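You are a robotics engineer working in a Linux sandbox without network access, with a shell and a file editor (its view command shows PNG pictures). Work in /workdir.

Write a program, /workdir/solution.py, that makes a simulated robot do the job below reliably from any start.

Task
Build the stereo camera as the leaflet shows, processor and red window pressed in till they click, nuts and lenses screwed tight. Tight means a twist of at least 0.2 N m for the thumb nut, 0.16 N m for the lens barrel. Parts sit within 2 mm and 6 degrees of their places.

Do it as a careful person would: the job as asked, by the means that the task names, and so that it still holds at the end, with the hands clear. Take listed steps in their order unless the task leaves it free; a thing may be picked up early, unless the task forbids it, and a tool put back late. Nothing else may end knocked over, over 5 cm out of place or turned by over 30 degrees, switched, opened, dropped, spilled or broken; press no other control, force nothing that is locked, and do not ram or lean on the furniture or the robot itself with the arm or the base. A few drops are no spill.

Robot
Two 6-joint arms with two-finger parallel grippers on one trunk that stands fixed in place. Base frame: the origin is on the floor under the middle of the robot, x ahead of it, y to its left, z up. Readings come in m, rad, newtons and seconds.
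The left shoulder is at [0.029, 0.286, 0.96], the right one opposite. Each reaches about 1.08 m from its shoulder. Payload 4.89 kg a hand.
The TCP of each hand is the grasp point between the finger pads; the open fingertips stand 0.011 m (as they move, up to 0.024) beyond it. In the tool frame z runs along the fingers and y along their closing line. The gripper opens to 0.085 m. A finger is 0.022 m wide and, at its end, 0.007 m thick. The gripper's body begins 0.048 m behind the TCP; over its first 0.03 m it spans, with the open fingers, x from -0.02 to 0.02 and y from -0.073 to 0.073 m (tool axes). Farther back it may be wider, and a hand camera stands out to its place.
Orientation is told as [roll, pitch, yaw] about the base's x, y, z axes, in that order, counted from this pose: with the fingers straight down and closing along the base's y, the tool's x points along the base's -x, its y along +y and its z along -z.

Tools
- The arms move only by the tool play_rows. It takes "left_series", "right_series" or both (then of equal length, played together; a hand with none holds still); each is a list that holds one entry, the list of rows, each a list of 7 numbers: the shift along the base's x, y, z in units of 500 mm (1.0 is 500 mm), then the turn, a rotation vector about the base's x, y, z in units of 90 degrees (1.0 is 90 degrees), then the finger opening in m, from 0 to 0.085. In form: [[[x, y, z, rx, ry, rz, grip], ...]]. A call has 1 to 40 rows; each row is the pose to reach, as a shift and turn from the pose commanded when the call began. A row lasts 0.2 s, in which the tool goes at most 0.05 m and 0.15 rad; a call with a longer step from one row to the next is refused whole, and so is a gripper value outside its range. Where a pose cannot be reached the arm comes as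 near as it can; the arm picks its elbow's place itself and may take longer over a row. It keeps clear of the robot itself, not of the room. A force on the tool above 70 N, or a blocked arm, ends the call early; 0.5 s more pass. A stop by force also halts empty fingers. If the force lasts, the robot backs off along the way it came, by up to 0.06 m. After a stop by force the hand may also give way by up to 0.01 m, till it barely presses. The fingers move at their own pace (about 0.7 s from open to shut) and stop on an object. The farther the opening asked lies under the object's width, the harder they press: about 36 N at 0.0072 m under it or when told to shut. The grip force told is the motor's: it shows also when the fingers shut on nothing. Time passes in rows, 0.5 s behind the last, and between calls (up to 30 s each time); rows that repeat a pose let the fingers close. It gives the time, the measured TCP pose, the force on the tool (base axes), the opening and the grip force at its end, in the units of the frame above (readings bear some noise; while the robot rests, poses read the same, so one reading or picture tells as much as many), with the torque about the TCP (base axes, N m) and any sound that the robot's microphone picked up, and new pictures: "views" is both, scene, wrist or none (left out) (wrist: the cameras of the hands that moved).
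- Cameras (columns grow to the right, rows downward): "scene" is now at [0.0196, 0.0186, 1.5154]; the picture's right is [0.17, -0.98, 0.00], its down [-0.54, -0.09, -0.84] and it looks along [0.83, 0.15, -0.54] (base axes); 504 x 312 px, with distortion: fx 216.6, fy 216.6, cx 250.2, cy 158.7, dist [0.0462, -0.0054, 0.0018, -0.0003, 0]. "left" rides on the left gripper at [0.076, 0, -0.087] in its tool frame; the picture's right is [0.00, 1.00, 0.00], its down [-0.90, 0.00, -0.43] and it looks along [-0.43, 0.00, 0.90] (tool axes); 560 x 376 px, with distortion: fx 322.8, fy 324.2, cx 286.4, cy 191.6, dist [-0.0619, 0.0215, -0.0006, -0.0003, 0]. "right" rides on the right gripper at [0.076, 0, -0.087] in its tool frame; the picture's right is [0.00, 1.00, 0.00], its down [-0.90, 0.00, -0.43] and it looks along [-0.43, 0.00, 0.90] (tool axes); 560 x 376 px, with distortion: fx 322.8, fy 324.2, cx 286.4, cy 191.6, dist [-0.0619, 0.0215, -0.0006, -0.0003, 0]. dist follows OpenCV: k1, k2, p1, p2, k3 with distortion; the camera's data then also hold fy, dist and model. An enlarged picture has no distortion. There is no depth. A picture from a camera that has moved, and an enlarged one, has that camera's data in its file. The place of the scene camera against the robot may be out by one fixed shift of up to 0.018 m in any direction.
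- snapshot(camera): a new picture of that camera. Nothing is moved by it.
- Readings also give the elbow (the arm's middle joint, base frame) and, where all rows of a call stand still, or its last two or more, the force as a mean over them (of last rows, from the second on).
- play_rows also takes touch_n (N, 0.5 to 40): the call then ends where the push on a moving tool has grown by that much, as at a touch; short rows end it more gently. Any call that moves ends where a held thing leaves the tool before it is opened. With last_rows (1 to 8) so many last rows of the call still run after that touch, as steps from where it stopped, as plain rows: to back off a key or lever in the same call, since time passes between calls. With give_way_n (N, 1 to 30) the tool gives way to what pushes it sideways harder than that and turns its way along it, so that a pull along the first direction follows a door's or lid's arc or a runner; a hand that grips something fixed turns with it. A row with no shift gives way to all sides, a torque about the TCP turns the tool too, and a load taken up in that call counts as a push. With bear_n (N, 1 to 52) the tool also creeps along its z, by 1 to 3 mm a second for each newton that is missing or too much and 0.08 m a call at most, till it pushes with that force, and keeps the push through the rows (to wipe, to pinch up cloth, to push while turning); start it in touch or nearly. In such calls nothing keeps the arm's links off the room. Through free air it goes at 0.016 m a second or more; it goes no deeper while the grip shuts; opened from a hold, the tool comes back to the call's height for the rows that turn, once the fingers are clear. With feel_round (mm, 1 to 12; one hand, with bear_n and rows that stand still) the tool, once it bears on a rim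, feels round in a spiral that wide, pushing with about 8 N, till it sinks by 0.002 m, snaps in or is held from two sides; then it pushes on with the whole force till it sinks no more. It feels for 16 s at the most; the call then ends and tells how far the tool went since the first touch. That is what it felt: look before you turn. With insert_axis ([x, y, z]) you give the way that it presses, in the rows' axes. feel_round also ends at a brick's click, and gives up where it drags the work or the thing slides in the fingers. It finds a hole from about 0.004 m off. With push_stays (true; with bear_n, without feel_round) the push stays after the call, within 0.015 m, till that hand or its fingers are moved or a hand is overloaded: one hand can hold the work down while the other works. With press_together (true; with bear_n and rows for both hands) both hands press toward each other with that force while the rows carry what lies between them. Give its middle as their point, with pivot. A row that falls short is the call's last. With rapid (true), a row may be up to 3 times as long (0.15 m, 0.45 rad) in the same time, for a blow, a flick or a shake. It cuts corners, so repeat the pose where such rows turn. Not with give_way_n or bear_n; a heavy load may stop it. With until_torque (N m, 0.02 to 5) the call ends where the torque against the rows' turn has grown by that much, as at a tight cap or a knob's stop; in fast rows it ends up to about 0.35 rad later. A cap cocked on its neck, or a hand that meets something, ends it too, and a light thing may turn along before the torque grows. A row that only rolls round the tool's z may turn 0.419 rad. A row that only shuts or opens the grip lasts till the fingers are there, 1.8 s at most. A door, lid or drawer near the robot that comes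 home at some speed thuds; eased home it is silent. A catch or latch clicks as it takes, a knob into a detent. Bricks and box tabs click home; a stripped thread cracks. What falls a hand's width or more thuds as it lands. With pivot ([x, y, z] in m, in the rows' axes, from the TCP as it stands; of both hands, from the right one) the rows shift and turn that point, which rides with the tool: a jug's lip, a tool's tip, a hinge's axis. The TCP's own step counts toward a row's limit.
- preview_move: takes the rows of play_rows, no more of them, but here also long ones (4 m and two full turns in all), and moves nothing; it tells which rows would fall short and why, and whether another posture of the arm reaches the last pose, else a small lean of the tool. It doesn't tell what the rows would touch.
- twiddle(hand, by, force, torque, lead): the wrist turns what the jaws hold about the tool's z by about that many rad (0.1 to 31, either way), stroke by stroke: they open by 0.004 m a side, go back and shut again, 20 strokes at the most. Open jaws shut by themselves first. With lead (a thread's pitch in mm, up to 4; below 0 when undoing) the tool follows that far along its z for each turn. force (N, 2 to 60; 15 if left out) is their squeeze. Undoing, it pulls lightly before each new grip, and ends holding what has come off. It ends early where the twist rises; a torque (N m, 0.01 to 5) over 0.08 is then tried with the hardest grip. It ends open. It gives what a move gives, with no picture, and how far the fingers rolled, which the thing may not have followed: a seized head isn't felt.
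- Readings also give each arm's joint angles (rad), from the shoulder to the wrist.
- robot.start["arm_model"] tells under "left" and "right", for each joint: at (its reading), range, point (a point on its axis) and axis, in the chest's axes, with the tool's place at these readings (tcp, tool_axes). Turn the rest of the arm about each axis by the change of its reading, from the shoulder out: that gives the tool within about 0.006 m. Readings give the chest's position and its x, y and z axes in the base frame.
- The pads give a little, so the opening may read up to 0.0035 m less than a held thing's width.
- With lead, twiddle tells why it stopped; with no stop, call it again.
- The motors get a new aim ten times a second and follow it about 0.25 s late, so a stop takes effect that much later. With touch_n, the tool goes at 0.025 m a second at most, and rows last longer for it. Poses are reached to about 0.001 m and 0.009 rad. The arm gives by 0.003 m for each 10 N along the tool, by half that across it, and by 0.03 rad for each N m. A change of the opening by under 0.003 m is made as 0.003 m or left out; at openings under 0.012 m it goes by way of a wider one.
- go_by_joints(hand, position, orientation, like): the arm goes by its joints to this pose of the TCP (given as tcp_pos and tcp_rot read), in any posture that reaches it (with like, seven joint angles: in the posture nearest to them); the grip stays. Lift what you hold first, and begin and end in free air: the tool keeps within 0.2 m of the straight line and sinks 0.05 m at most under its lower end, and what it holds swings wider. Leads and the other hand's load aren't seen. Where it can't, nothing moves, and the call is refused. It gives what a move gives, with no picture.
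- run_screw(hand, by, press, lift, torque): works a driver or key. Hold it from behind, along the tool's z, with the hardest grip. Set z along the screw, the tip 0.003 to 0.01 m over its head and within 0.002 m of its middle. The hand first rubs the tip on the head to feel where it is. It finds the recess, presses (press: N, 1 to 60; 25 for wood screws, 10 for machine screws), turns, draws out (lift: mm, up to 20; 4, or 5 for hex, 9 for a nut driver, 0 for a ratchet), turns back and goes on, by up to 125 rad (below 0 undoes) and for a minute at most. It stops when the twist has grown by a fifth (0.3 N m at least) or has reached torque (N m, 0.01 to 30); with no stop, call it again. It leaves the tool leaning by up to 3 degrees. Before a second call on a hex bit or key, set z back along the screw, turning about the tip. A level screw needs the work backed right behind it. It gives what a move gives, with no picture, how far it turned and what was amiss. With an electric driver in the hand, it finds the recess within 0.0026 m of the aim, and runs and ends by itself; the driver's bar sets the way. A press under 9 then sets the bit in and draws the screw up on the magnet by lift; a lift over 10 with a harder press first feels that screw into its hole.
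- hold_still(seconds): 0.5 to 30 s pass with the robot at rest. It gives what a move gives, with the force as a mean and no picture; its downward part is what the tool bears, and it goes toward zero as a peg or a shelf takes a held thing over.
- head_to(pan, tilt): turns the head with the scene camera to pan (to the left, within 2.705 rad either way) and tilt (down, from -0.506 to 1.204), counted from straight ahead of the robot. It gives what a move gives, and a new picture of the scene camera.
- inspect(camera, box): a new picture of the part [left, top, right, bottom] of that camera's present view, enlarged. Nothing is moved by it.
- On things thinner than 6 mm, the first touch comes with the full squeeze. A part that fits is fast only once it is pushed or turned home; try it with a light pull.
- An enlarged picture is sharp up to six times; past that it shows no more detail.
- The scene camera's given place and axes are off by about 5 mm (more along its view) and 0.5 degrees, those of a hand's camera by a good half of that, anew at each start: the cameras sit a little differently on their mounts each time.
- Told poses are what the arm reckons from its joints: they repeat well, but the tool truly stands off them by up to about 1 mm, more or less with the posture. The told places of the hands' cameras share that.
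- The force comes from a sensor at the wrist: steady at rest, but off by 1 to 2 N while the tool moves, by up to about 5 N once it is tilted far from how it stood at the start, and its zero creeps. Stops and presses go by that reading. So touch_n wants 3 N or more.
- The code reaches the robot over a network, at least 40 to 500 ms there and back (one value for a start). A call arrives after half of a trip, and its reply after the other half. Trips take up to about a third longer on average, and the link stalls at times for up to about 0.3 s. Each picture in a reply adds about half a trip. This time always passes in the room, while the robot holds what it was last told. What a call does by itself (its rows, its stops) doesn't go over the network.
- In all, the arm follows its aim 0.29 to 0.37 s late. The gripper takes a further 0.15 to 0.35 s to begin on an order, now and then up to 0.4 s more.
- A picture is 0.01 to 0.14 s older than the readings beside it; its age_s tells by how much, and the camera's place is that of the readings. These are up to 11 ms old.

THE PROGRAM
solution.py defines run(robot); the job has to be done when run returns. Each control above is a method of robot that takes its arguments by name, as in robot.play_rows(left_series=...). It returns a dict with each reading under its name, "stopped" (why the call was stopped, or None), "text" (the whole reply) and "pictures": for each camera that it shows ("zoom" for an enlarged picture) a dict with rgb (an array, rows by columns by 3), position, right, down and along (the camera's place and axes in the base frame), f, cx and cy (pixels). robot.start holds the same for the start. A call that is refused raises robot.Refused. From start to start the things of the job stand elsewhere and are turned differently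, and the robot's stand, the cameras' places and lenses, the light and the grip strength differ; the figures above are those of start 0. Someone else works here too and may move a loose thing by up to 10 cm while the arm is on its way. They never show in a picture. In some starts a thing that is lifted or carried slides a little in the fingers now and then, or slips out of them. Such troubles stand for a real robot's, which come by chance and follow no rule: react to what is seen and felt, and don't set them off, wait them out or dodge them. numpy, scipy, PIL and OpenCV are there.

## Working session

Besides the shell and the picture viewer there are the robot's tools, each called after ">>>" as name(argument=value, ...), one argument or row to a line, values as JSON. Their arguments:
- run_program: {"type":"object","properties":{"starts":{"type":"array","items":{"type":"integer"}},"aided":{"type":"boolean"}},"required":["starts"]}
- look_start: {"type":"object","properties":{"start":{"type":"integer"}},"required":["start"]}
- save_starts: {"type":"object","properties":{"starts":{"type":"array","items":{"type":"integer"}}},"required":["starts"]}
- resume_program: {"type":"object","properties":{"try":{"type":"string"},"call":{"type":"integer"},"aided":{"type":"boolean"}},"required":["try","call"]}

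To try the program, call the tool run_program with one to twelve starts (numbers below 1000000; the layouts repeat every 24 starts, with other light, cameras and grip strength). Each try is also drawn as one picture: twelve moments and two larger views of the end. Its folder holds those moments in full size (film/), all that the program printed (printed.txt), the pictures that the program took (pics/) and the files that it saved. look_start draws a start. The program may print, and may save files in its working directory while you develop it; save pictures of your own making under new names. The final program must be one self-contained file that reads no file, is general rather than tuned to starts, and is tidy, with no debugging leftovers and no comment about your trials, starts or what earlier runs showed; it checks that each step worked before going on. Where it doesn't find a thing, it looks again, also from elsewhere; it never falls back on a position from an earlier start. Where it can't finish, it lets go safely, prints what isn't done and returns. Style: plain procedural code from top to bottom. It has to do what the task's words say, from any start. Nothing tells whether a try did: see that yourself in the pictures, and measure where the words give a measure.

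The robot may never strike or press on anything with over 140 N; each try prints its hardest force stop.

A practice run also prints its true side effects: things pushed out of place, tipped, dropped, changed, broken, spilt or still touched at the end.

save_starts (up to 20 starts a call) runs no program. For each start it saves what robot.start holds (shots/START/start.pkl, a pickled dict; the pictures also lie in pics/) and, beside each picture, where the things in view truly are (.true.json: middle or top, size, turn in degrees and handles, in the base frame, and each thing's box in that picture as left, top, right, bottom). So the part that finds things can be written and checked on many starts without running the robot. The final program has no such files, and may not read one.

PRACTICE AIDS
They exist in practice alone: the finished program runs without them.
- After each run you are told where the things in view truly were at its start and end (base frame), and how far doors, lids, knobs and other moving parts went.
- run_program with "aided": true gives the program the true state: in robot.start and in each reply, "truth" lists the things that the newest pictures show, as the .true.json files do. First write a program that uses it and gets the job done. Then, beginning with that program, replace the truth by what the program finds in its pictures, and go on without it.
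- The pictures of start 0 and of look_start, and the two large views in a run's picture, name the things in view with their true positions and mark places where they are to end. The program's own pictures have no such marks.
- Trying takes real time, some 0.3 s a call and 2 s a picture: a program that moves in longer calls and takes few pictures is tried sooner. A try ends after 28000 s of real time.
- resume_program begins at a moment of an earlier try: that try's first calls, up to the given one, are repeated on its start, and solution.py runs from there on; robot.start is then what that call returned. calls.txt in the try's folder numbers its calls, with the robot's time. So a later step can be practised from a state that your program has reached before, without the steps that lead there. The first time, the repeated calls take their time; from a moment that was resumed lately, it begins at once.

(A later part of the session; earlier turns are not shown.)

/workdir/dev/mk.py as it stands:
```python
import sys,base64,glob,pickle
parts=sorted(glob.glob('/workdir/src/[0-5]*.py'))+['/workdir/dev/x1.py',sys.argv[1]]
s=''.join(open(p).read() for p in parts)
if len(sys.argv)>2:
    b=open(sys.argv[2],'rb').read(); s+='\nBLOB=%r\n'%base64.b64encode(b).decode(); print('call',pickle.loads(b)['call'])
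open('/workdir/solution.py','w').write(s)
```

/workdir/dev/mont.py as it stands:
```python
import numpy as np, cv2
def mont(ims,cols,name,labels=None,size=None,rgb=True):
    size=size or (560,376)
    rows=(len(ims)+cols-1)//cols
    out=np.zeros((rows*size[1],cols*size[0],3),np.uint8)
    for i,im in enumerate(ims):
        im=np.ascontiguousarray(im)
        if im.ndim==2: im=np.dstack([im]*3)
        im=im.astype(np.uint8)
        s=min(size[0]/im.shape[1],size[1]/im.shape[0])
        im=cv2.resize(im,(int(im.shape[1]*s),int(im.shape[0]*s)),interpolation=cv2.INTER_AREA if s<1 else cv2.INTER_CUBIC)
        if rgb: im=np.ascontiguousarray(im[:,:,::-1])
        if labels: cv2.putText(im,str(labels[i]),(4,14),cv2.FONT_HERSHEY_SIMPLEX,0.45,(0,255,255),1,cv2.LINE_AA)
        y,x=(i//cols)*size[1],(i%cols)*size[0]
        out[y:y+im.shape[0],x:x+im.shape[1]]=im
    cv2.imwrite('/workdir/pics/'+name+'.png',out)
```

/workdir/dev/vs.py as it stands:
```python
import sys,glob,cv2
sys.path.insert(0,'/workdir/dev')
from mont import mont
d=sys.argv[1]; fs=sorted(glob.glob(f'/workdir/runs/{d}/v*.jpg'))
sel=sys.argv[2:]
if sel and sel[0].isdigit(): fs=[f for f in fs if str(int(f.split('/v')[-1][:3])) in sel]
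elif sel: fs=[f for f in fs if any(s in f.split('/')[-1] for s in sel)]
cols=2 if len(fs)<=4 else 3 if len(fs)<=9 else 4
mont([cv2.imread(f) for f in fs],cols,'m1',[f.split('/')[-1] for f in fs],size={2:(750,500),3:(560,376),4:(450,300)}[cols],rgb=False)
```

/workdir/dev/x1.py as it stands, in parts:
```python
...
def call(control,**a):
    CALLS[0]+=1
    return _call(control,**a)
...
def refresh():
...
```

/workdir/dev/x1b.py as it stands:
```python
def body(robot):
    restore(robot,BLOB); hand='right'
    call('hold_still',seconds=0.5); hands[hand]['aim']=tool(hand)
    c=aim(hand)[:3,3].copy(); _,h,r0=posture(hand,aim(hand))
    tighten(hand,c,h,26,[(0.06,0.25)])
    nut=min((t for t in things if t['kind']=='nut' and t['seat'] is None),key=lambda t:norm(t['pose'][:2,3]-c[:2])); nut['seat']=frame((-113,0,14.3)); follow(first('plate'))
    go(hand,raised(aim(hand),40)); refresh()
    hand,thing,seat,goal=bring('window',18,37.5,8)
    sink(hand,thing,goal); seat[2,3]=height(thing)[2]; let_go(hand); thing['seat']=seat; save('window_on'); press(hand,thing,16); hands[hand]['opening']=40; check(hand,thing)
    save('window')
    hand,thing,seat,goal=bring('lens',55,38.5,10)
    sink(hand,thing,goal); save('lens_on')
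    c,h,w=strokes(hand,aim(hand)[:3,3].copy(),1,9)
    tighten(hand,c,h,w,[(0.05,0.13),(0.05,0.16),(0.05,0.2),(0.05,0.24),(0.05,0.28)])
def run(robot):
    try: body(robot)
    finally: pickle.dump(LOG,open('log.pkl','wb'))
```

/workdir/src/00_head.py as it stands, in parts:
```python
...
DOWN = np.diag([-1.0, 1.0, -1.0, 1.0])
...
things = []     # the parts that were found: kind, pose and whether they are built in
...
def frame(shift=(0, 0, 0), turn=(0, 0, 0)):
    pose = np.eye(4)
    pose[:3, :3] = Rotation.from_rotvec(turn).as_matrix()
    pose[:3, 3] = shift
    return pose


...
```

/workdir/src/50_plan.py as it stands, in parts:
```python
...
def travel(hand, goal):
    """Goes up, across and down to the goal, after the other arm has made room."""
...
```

>>> resume_program(
  try="018_start11",
  call=266,
  aided=true,
)

```text
start 11: the program crashed; ended at 720 s after 13 calls; force stops 0; side effects: none; picture: runs/021_start11/film.png
truly, at the start (base frame, m): back plate middle [0.817, 0.009, 0.752], turned 95.0 degrees; sensor board middle [0.648, 0.089, 0.747], turned 161.0 degrees; filter cell middle [0.632, 0.245, 0.747], turned 123.0 degrees; sensor board middle [0.807, -0.234, 0.747], turned 165.0 degrees; filter cell middle [0.639, -0.307, 0.747], turned 171.0 degrees; dot projector middle [0.637, -0.382, 0.752], turned -58.0 degrees; front cover middle [0.916, -0.102, 0.757], turned -89.0 degrees; processor module middle [0.718, 0.299, 0.749], turned -140.0 degrees; thumb nut middle [0.773, 0.249, 0.747], turned -78.0 degrees; thumb nut middle [0.743, -0.066, 0.747], turned 20.0 degrees; lens barrel middle [0.855, 0.218, 0.756], turned 178.0 degrees; lens barrel middle [0.788, -0.432, 0.756], turned 107.0 degrees
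truly, at the end (base frame, m): back plate middle [0.798, 0.007, 0.752], turned 84.0 degrees; front cover middle [0.798, 0.007, 0.767], turned 84.0 degrees; lens barrel middle [0.855, 0.218, 0.756], turned 178.0 degrees; lens barrel middle [0.788, -0.432, 0.756], turned 107.0 degrees; wooden sleeve middle [0.815, 0.645, 0.808], turned -90.0 degrees
0.06 0.25 0.420 [0.07, -0.04, -0.11] [-0.4, -0.3, 0.2] stopped in row 8 (right hand): the torque grew by  False [([0.798, 0.007, 0.752], 84.0), ([0.786, -0.105, 0.762], 54.0)]
Traceback (most recent call last):
  File "solution.py", line 794, in run
    try: body(robot)
         ~~~~^^^^^^^
  File "solution.py", line 786, in body
    hand,thing,seat,goal=bring('window',18,37.5,8)
                         ~~~~~^^^^^^^^^^^^^^^^^^^^
  File "solution.py", line 723, in bring
    try: return bring1(*a)
                ~~~~~~^^^^
  File "solution.py", line 728, in bring1
    (cost,hand,hold,end),thing=min(ways,key=lambda w:w[0][0])
                               ~~~^^^^^^^^^^^^^^^^^^^^^^^^^^^
ValueError: min() iterable argument is empty
```

```bash
cd /workdir; cat runs/021_start11/printed.txt | cut -c1-230 | head -60; python3 dev/vs.py 021_start11
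```

```text
0.06 0.25 0.420 [0.07, -0.04, -0.11] [-0.4, -0.3, 0.2] stopped in row 8 (right hand): the torque grew by  False [([0.798, 0.007, 0.752], 84.0), ([0.786, -0.105, 0.762], 54.0)]
Traceback (most recent call last):
  File "solution.py", line 794, in run
    try: body(robot)
         ~~~~^^^^^^^
  File "solution.py", line 786, in body
    hand,thing,seat,goal=bring('window',18,37.5,8)
                         ~~~~~^^^^^^^^^^^^^^^^^^^^
  File "solution.py", line 723, in bring
    try: return bring1(*a)
                ~~~~~~^^^^
  File "solution.py", line 728, in bring1
    (cost,hand,hold,end),thing=min(ways,key=lambda w:w[0][0])
                               ~~~^^^^^^^^^^^^^^^^^^^^^^^^^^^
ValueError: min() iterable argument is emptyTraceback (most recent call last):
  File "/workdir/dev/vs.py", line 9, in <module>
    mont([cv2.imread(f) for f in fs],cols,'m1',[f.split('/')[-1] for f in fs],size={2:(750,500),3:(560,376),4:(450,300)}[cols],rgb=False)
    ~~~~^^^^^^^^^^^^^^^^^^^^^^^^^^^^^^^^^^^^^^^^^^^^^^^^^^^^^^^^^^^^^^^^^^^^^^^^^^^^^^^^^^^^^^^^^^^^^^^^^^^^^^^^^^^^^^^^^^^^^^^^^^^^^^^^^
  File "/workdir/dev/mont.py", line 16, in mont
    cv2.imwrite('/workdir/pics/'+name+'.png',out)
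    ~~~~~~~~~~~^^^^^^^^^^^^^^^^^^^^^^^^^^^^^^^^^^
cv2.error: OpenCV(4.12.0) /io/opencv/modules/imgcodecs/src/loadsave.cpp:1146: error: (-215:Assertion failed) !_img.empty() in function 'imwrite'
```

View /workdir/pics/m1.png

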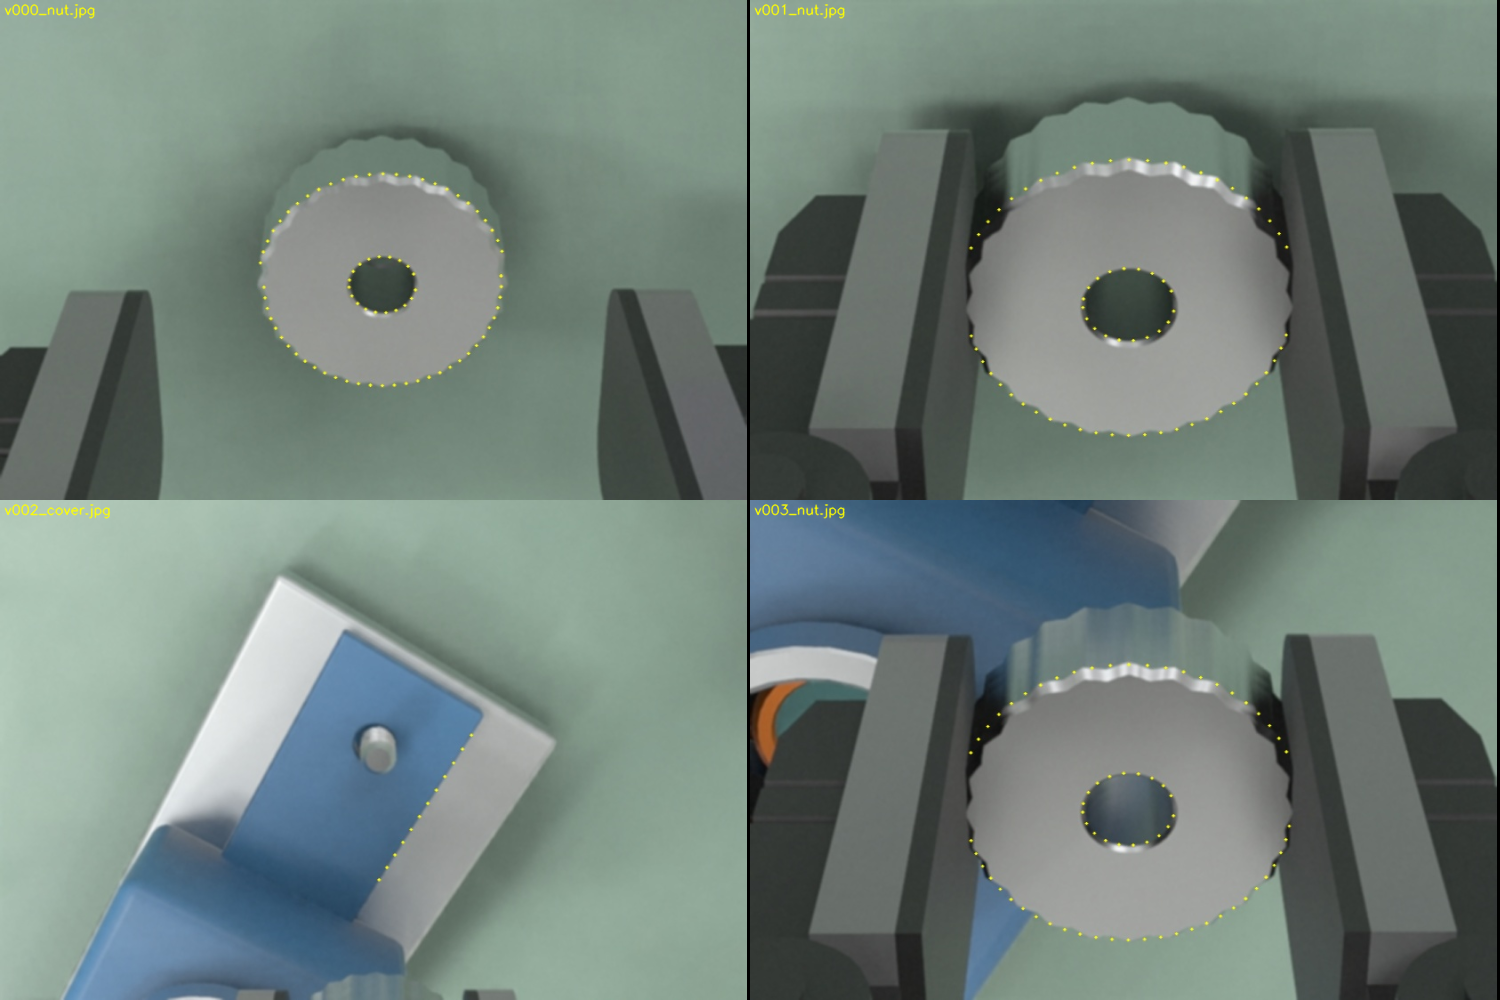

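```bash
cd /workdir; python3 - <<'E'
p='dev/x1b.py'; s=open(p).read()
s=s.replace("refresh()\n","""refresh()
    travel('right',frame((850,-170,900))@DOWN)
    for t in call('snapshot',camera='right')['truth']:
        if t['name']=='projector window': print(t); things.append(dict(kind='window',pose=frame((1000*t['centre'][0],1000*t['centre'][1],740)),seat=None))
""")
open(p,'w').write(s)
E
python3 dev/mk.py dev/x1b.py runs/018_start11/state_nut2_six.pkl; grep -h window shots/11/pics/*.true.json | head -3; python3 - <<'E'
import json,glob
for f in glob.glob('/workdir/shots/11/pics/*.true.json'):
    t=json.load(open(f)); 
    print([x for x in (t if isinstance(t,list) else t['things']) if 'window' in x['name']])
E
```

```text
call 259
[]
[]
[]
```

>>> resume_program(
  try="018_start11",
  call=266,
  aided=true,
)

```text
start 11: the program crashed; ended at 834 s after 75 calls; force stops 0; side effects: none; picture: runs/022_start11/film.png
truly, at the start (base frame, m): back plate middle [0.817, 0.009, 0.752], turned 95.0 degrees; sensor board middle [0.648, 0.089, 0.747], turned 161.0 degrees; filter cell middle [0.632, 0.245, 0.747], turned 123.0 degrees; sensor board middle [0.807, -0.234, 0.747], turned 165.0 degrees; filter cell middle [0.639, -0.307, 0.747], turned 171.0 degrees; dot projector middle [0.637, -0.382, 0.752], turned -58.0 degrees; front cover middle [0.916, -0.102, 0.757], turned -89.0 degrees; processor module middle [0.718, 0.299, 0.749], turned -140.0 degrees; thumb nut middle [0.773, 0.249, 0.747], turned -78.0 degrees; thumb nut middle [0.743, -0.066, 0.747], turned 20.0 degrees; lens barrel middle [0.855, 0.218, 0.756], turned 178.0 degrees; lens barrel middle [0.788, -0.432, 0.756], turned 107.0 degrees
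truly, at the end (base frame, m): back plate middle [0.798, 0.007, 0.752], turned 84.0 degrees; front cover middle [0.798, 0.007, 0.767], turned 84.0 degrees; thumb nut middle [0.786, -0.105, 0.762], turned 53.0 degrees; projector window middle [1.013, -0.117, 0.748], turned -94.0 degrees; lens barrel middle [0.855, 0.218, 0.756], turned 178.0 degrees; lens barrel middle [0.788, -0.432, 0.756], turned 107.0 degrees; wooden sleeve middle [0.815, 0.645, 0.808], turned -90.0 degrees
 -94.0, 'tilt': 0, 'foot_top_z': [0.74, 0.756]}
window 18 None cost inf
   see 0 window share 1.00 d [-0.56 -0.52 -0.18] [-0.    0.02  0.  ] z 739.82
  at grasp True t 730 p [ 936.6 -142.   857.1] F [-0.1 -0.4  0.3] T [ 0.06 -0.01  0.01] gap 37.4  [ 75.88 -24.48 -86.22  -2.08 -19.34  -5.02]
  shut t 732 p [ 936.6 -142.   857.1] F [ 0.  -0.5  0.3] T [0.07 0.   0.02] gap 0.0  20.1
   see 1 window share 0.00 d [ 0. -0.  0.] [0. 0. 0.] z 739.82
  in hand [ 75.88 -24.48 -86.22  -2.08 -19.34  -5.02]
SETBACK relayed
window 18 None cost inf
   see 2 window share 1.00 d [ 0.73 -0.31 -0.28] [-0.01  0.    0.  ] z 739.72
  at grasp True t 758 p [ 944.7 -155.2  826.1] F [-0.2 -0.3  0.1] T [ 0.05 -0.03  0.  ] gap 37.8  [ -42.14  -65.17  -55.33  -19.87  -16.23 -198.76]
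  shut t 760 p [ 944.7 -155.2  826.1] F [-0.2 -0.6  0. ] T [ 0.1  -0.03  0.01] gap 0.0  20.0
   see 3 window share 1.00 d [ 0.28  0.14 -0.06] [-0.    0.01  0.  ] z 739.66
  in hand [ -41.85  -65.32  -55.39  -19.94  -16.34 -198.76]
SETBACK relayed
window 18 None cost inf
   see 4 window share 1.00 d [ 0.93 -0.04 -0.22] [-0.  0.  0.] z 739.78
  at grasp True t 786 p [ 945.7 -154.6  826.2] F [-0.3 -0.1 -0.1] T [ 0.03 -0.03  0.  ] gap 37.8  [ -41.27  -64.48  -55.38  -20.96    1.96 -193.6 ]
  shut t 788 p [ 945.8 -154.6  826.2] F [-0.2 -0.2 -0.2] T [ 0.03 -0.03  0.  ] gap 0.0  20.3
   see 5 window share 1.00 d [ 0.01 -0.23 -0.06] [-0.    0.01  0.  ] z 739.72
  in hand [ -41.24  -64.15  -55.44  -21.96    1.8  -184.6 ]
SETBACK relayed
window 18 None cost inf
   see 6 window share 1.00 d [ 0.7  -0.41 -0.25] [-0.01  0.    0.  ] z 739.75
  at grasp True t 814 p [ 945.  -154.8  826.1] F [-0.6 -0.5  0.1] T [ 0.07 -0.08  0.01] gap 37.8  [ -41.75  -64.8   -55.31  -15.2    10.43 -188.53]
  shut t 816 p [ 945.  -154.8  826.2] F [-0.3 -0.4  0.1] T [ 0.06 -0.05  0.01] gap 0.0  19.9
   see 7 window share 1.00 d [ 0.02  0.22 -0.06] [0.   0.01 0.  ] z 739.69
  in hand [ -41.71  -65.02  -55.47  -15.18   10.31 -188.53]
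SETBACK relayed
Traceback (most recent call last):
  File "solution.py", line 797, in run
    try: body(robot)
         ~~~~^^^^^^^
  File "solution.py", line 789, in body
    hand,thing,seat,goal=bring('window',18,37.5,8)
    ^^^^^^^^^^^^^^^^^^^^
TypeError: cannot unpack non-iterable NoneType object
```

```bash
cd /workdir; cat runs/022_start11/printed.txt | cut -c1-230 | head -60; python3 dev/vs.py 022_start11
```

```text
0.06 0.25 0.471 [0.11, -0.04, -0.09] [-0.3, -0.5, 0.1] stopped in row 9 (right hand): the torque grew by  False [([0.798, 0.007, 0.752], 84.0), ([0.786, -0.105, 0.762], 53.0)]
{'name': 'projector window', 'centre': [1.013, -0.117, 0.748], 'size': [0.022, 0.022, 0.016], 'yaw': -94.0, 'tilt': 0, 'foot_top_z': [0.74, 0.756]}
window 18 None cost inf
   see 0 window share 1.00 d [-0.56 -0.52 -0.18] [-0.    0.02  0.  ] z 739.82
  at grasp True t 730 p [ 936.6 -142.   857.1] F [-0.1 -0.4  0.3] T [ 0.06 -0.01  0.01] gap 37.4  [ 75.88 -24.48 -86.22  -2.08 -19.34  -5.02]
  shut t 732 p [ 936.6 -142.   857.1] F [ 0.  -0.5  0.3] T [0.07 0.   0.02] gap 0.0  20.1
   see 1 window share 0.00 d [ 0. -0.  0.] [0. 0. 0.] z 739.82
  in hand [ 75.88 -24.48 -86.22  -2.08 -19.34  -5.02]
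SETBACK relayed
window 18 None cost inf
   see 2 window share 1.00 d [ 0.73 -0.31 -0.28] [-0.01  0.    0.  ] z 739.72
  at grasp True t 758 p [ 944.7 -155.2  826.1] F [-0.2 -0.3  0.1] T [ 0.05 -0.03  0.  ] gap 37.8  [ -42.14  -65.17  -55.33  -19.87  -16.23 -198.76]
  shut t 760 p [ 944.7 -155.2  826.1] F [-0.2 -0.6  0. ] T [ 0.1  -0.03  0.01] gap 0.0  20.0
   see 3 window share 1.00 d [ 0.28  0.14 -0.06] [-0.    0.01  0.  ] z 739.66
  in hand [ -41.85  -65.32  -55.39  -19.94  -16.34 -198.76]
SETBACK relayed
window 18 None cost inf
   see 4 window share 1.00 d [ 0.93 -0.04 -0.22] [-0.  0.  0.] z 739.78
  at grasp True t 786 p [ 945.7 -154.6  826.2] F [-0.3 -0.1 -0.1] T [ 0.03 -0.03  0.  ] gap 37.8  [ -41.27  -64.48  -55.38  -20.96    1.96 -193.6 ]
  shut t 788 p [ 945.8 -154.6  826.2] F [-0.2 -0.2 -0.2] T [ 0.03 -0.03  0.  ] gap 0.0  20.3
   see 5 window share 1.00 d [ 0.01 -0.23 -0.06] [-0.    0.01  0.  ] z 739.72
  in hand [ -41.24  -64.15  -55.44  -21.96    1.8  -184.6 ]
SETBACK relayed
window 18 None cost inf
   see 6 window share 1.00 d [ 0.7  -0.41 -0.25] [-0.01  0.    0.  ] z 739.75
  at grasp True t 814 p [ 945.  -154.8  826.1] F [-0.6 -0.5  0.1] T [ 0.07 -0.08  0.01] gap 37.8  [ -41.75  -64.8   -55.31  -15.2    10.43 -188.53]
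  shut t 816 p [ 945.  -154.8  826.2] F [-0.3 -0.4  0.1] T [ 0.06 -0.05  0.01] gap 0.0  19.9
   see 7 window share 1.00 d [ 0.02  0.22 -0.06] [0.   0.01 0.  ] z 739.69
  in hand [ -41.71  -65.02  -55.47  -15.18   10.31 -188.53]
SETBACK relayed
Traceback (most recent call last):
  File "solution.py", line 797, in run
    try: body(robot)
         ~~~~^^^^^^^
  File "solution.py", line 789, in body
    hand,thing,seat,goal=bring('window',18,37.5,8)
    ^^^^^^^^^^^^^^^^^^^^
TypeError: cannot unpack non-iterable NoneType object
```

```bash
cd /workdir; cat dev/mont.py; cat dev/e3.py | head -40; python3 - <<'E'
import pickle,json,glob
L=pickle.load(open('/workdir/runs/007_start3/log.pkl','rb'))
print(type(L),len(L))
for x in (L if isinstance(L,list) else L.items()):
    print({k:(getattr(v,'shape',None) or type(v).__name__) for k,v in x.items()} if isinstance(x,dict) else str(x)[:100]); break
for s in range(12):
    seen={}
    for f in glob.glob(f'/workdir/shots/{s}/pics/*.true.json'):
        t=json.load(open(f))
        for x in (t if isinstance(t,list) else t['things']): seen[(x['name'],tuple(x['centre']))]=x
    print(s,[ (x['name'],x['centre'],x['size'],x['yaw'],x['tilt'],x['foot_top_z']) for x in seen.values() if x['name'] in('leaflet','back plate')], sorted({x['name'] for x in seen.values()}-{'leaflet','back plate','sensor board','filter cell','dot projector','front cover','processor module','thumb nut','lens barrel','projector window'}))
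E
```

```text
import numpy as np, cv2
def mont(ims,cols,name,labels=None,size=None,rgb=True):
    size=size or (560,376)
    rows=(len(ims)+cols-1)//cols
    out=np.zeros((rows*size[1],cols*size[0],3),np.uint8)
    for i,im in enumerate(ims):
        im=np.ascontiguousarray(im)
        if im.ndim==2: im=np.dstack([im]*3)
        im=im.astype(np.uint8)
        s=min(size[0]/im.shape[1],size[1]/im.shape[0])
        im=cv2.resize(im,(int(im.shape[1]*s),int(im.shape[0]*s)),interpolation=cv2.INTER_AREA if s<1 else cv2.INTER_CUBIC)
        if rgb: im=np.ascontiguousarray(im[:,:,::-1])
        if labels: cv2.putText(im,str(labels[i]),(4,14),cv2.FONT_HERSHEY_SIMPLEX,0.45,(0,255,255),1,cv2.LINE_AA)
        y,x=(i//cols)*size[1],(i%cols)*size[0]
        out[y:y+im.shape[0],x:x+im.shape[1]]=im
    cv2.imwrite('/workdir/pics/'+name+'.png',out)
def run(robot):
    S['robot']=robot; note(robot.start)
    truth=robot.start['truth']
    log=[]
    T={}
    for t in truth: T.setdefault(t['name'],[]).append(t)
    p=np.array(T['back plate'][0]['centre'])
    def rec(name,h,z,pic=None):
        log.append(dict(name=name,hand=h,zoom=z,pic=pic,pose=pose(h),open=S['r'][h+'_opening'],truth=truth,joints=S['r'][h+'_joint angles']))
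    for h,sg in (('left',1),('right',-1)):
        o='left' if h=='right' else 'right'
        move(o,[0.5,-sg*0.45,1.0],down(0))
        r=move(h,[0.68,sg*0.3,1.0],down(0),views='wrist'); rec('survey',h,None,r['pictures'][h])
        for b in ([85,222,245,330],[330,222,490,330]):
            rec('finger',h,robot.inspect(camera=h,box=b)['pictures']['zoom'])
        for g in (0.06,0.04,0.02):
            move(h,grip=g,hold=5)
            b={0.06:[136,170,436,371],0.04:[176,190,396,338],0.02:[196,195,376,316]}[g]
            rec('finger',h,robot.inspect(camera=h,box=b)['pictures']['zoom'])
        move(h,grip=0.085)
        if np.hypot(p[0]-0.06,p[1]-sg*0.42)>0.915: continue
        for yaw,dz,tilt,tax in ((0,0.07,0,0),(0,0.12,0,0),(1.2,0.07,0,0),(2.4,0.07,0,0),(1.2,0.07,-0.35,1),(0,0.07,-0.35,1),(-1.2,0.07,-0.35,1),(-1.2,0.07,0,0),(-2.4,0.07,0,0),(-1.2,0.08,0.3,0),(0,0.08,-0.3,0)):
            R=Rot.from_rotvec(np.eye(3)[tax]*tilt).as_matrix()@down(yaw)
            r=move(h,p-R[:,2]*dz,R,views='wrist',hold=2); pic=r['pictures'][h]
            rec('plate',h,zoom(h,pic,p,0.05),pic)
    pickle.dump(log,open('log.pkl','wb'))
<class 'list'> 23
{'name': 'str', 'hand': 'str', 'zoom': 'NoneType', 'pic': 'dict', 'pose': 'tuple', 'open': 'float', 'truth': 'list', 'joints': 'list'}
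0 [('back plate', [0.843, 0.052, 0.752], [0.258, 0.058, 0.024], -71.0, 0, [0.74, 0.764])] []
1 [('back plate', [0.824, 0.114, 0.752], [0.258, 0.058, 0.024], -92.0, 0, [0.74, 0.764])] []
2 [('back plate', [0.776, 0.258, 0.752], [0.258, 0.058, 0.024], 79.0, 0, [0.74, 0.764])] []
3 [('back plate', [0.795, 0.145, 0.752], [0.258, 0.058, 0.024], -90.0, 0, [0.74, 0.764])] []
4 [('back plate', [0.798, 0.115, 0.752], [0.258, 0.058, 0.024], -96.0, 0, [0.74, 0.764])] []
5 [('back plate', [0.819, 0.032, 0.752], [0.258, 0.058, 0.024], 104.0, 0, [0.74, 0.764])] []
6 [('back plate', [0.783, 0.018, 0.752], [0.258, 0.058, 0.024], -88.0, 0, [0.74, 0.764])] []
7 [('back plate', [0.728, 0.208, 0.752], [0.258, 0.058, 0.024], -179.0, 0, [0.74, 0.764])] []
8 [('back plate', [0.792, 0.06, 0.752], [0.258, 0.058, 0.024], 88.0, 0, [0.74, 0.764])] []
9 [('back plate', [0.741, 0.107, 0.752], [0.258, 0.058, 0.024], 108.0, 0, [0.74, 0.764])] []
10 [('back plate', [0.815, 0.171, 0.752], [0.258, 0.058, 0.024], -79.0, 0, [0.74, 0.764])] []
11 [('back plate', [0.817, 0.009, 0.752], [0.258, 0.058, 0.024], 95.0, 0, [0.74, 0.764])] []
```

```bash
cd /workdir; cat > /tmp/a.py <<'E'
import pickle,sys
sys.path.insert(0,'/workdir/dev')
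from mont import mont
ims=[];lab=[]
for d in ('007_start3','007_start5','007_start6','007_start8'):
    L=pickle.load(open(f'/workdir/runs/{d}/log.pkl','rb'))
    for x in L:
        if x['name']=='survey': ims.append(x['pic']['rgb']); lab.append(d+x['hand'])
    print(d,[(t['name'],t['centre'],t['size'],t['yaw'],t['tilt']) for t in L[0]['truth'] if 'leaf' in t['name']])
mont(ims,3,'m1',lab)
E
python3 /tmp/a.py
```

```text
007_start3 []
007_start5 []
007_start6 []
007_start8 []
```

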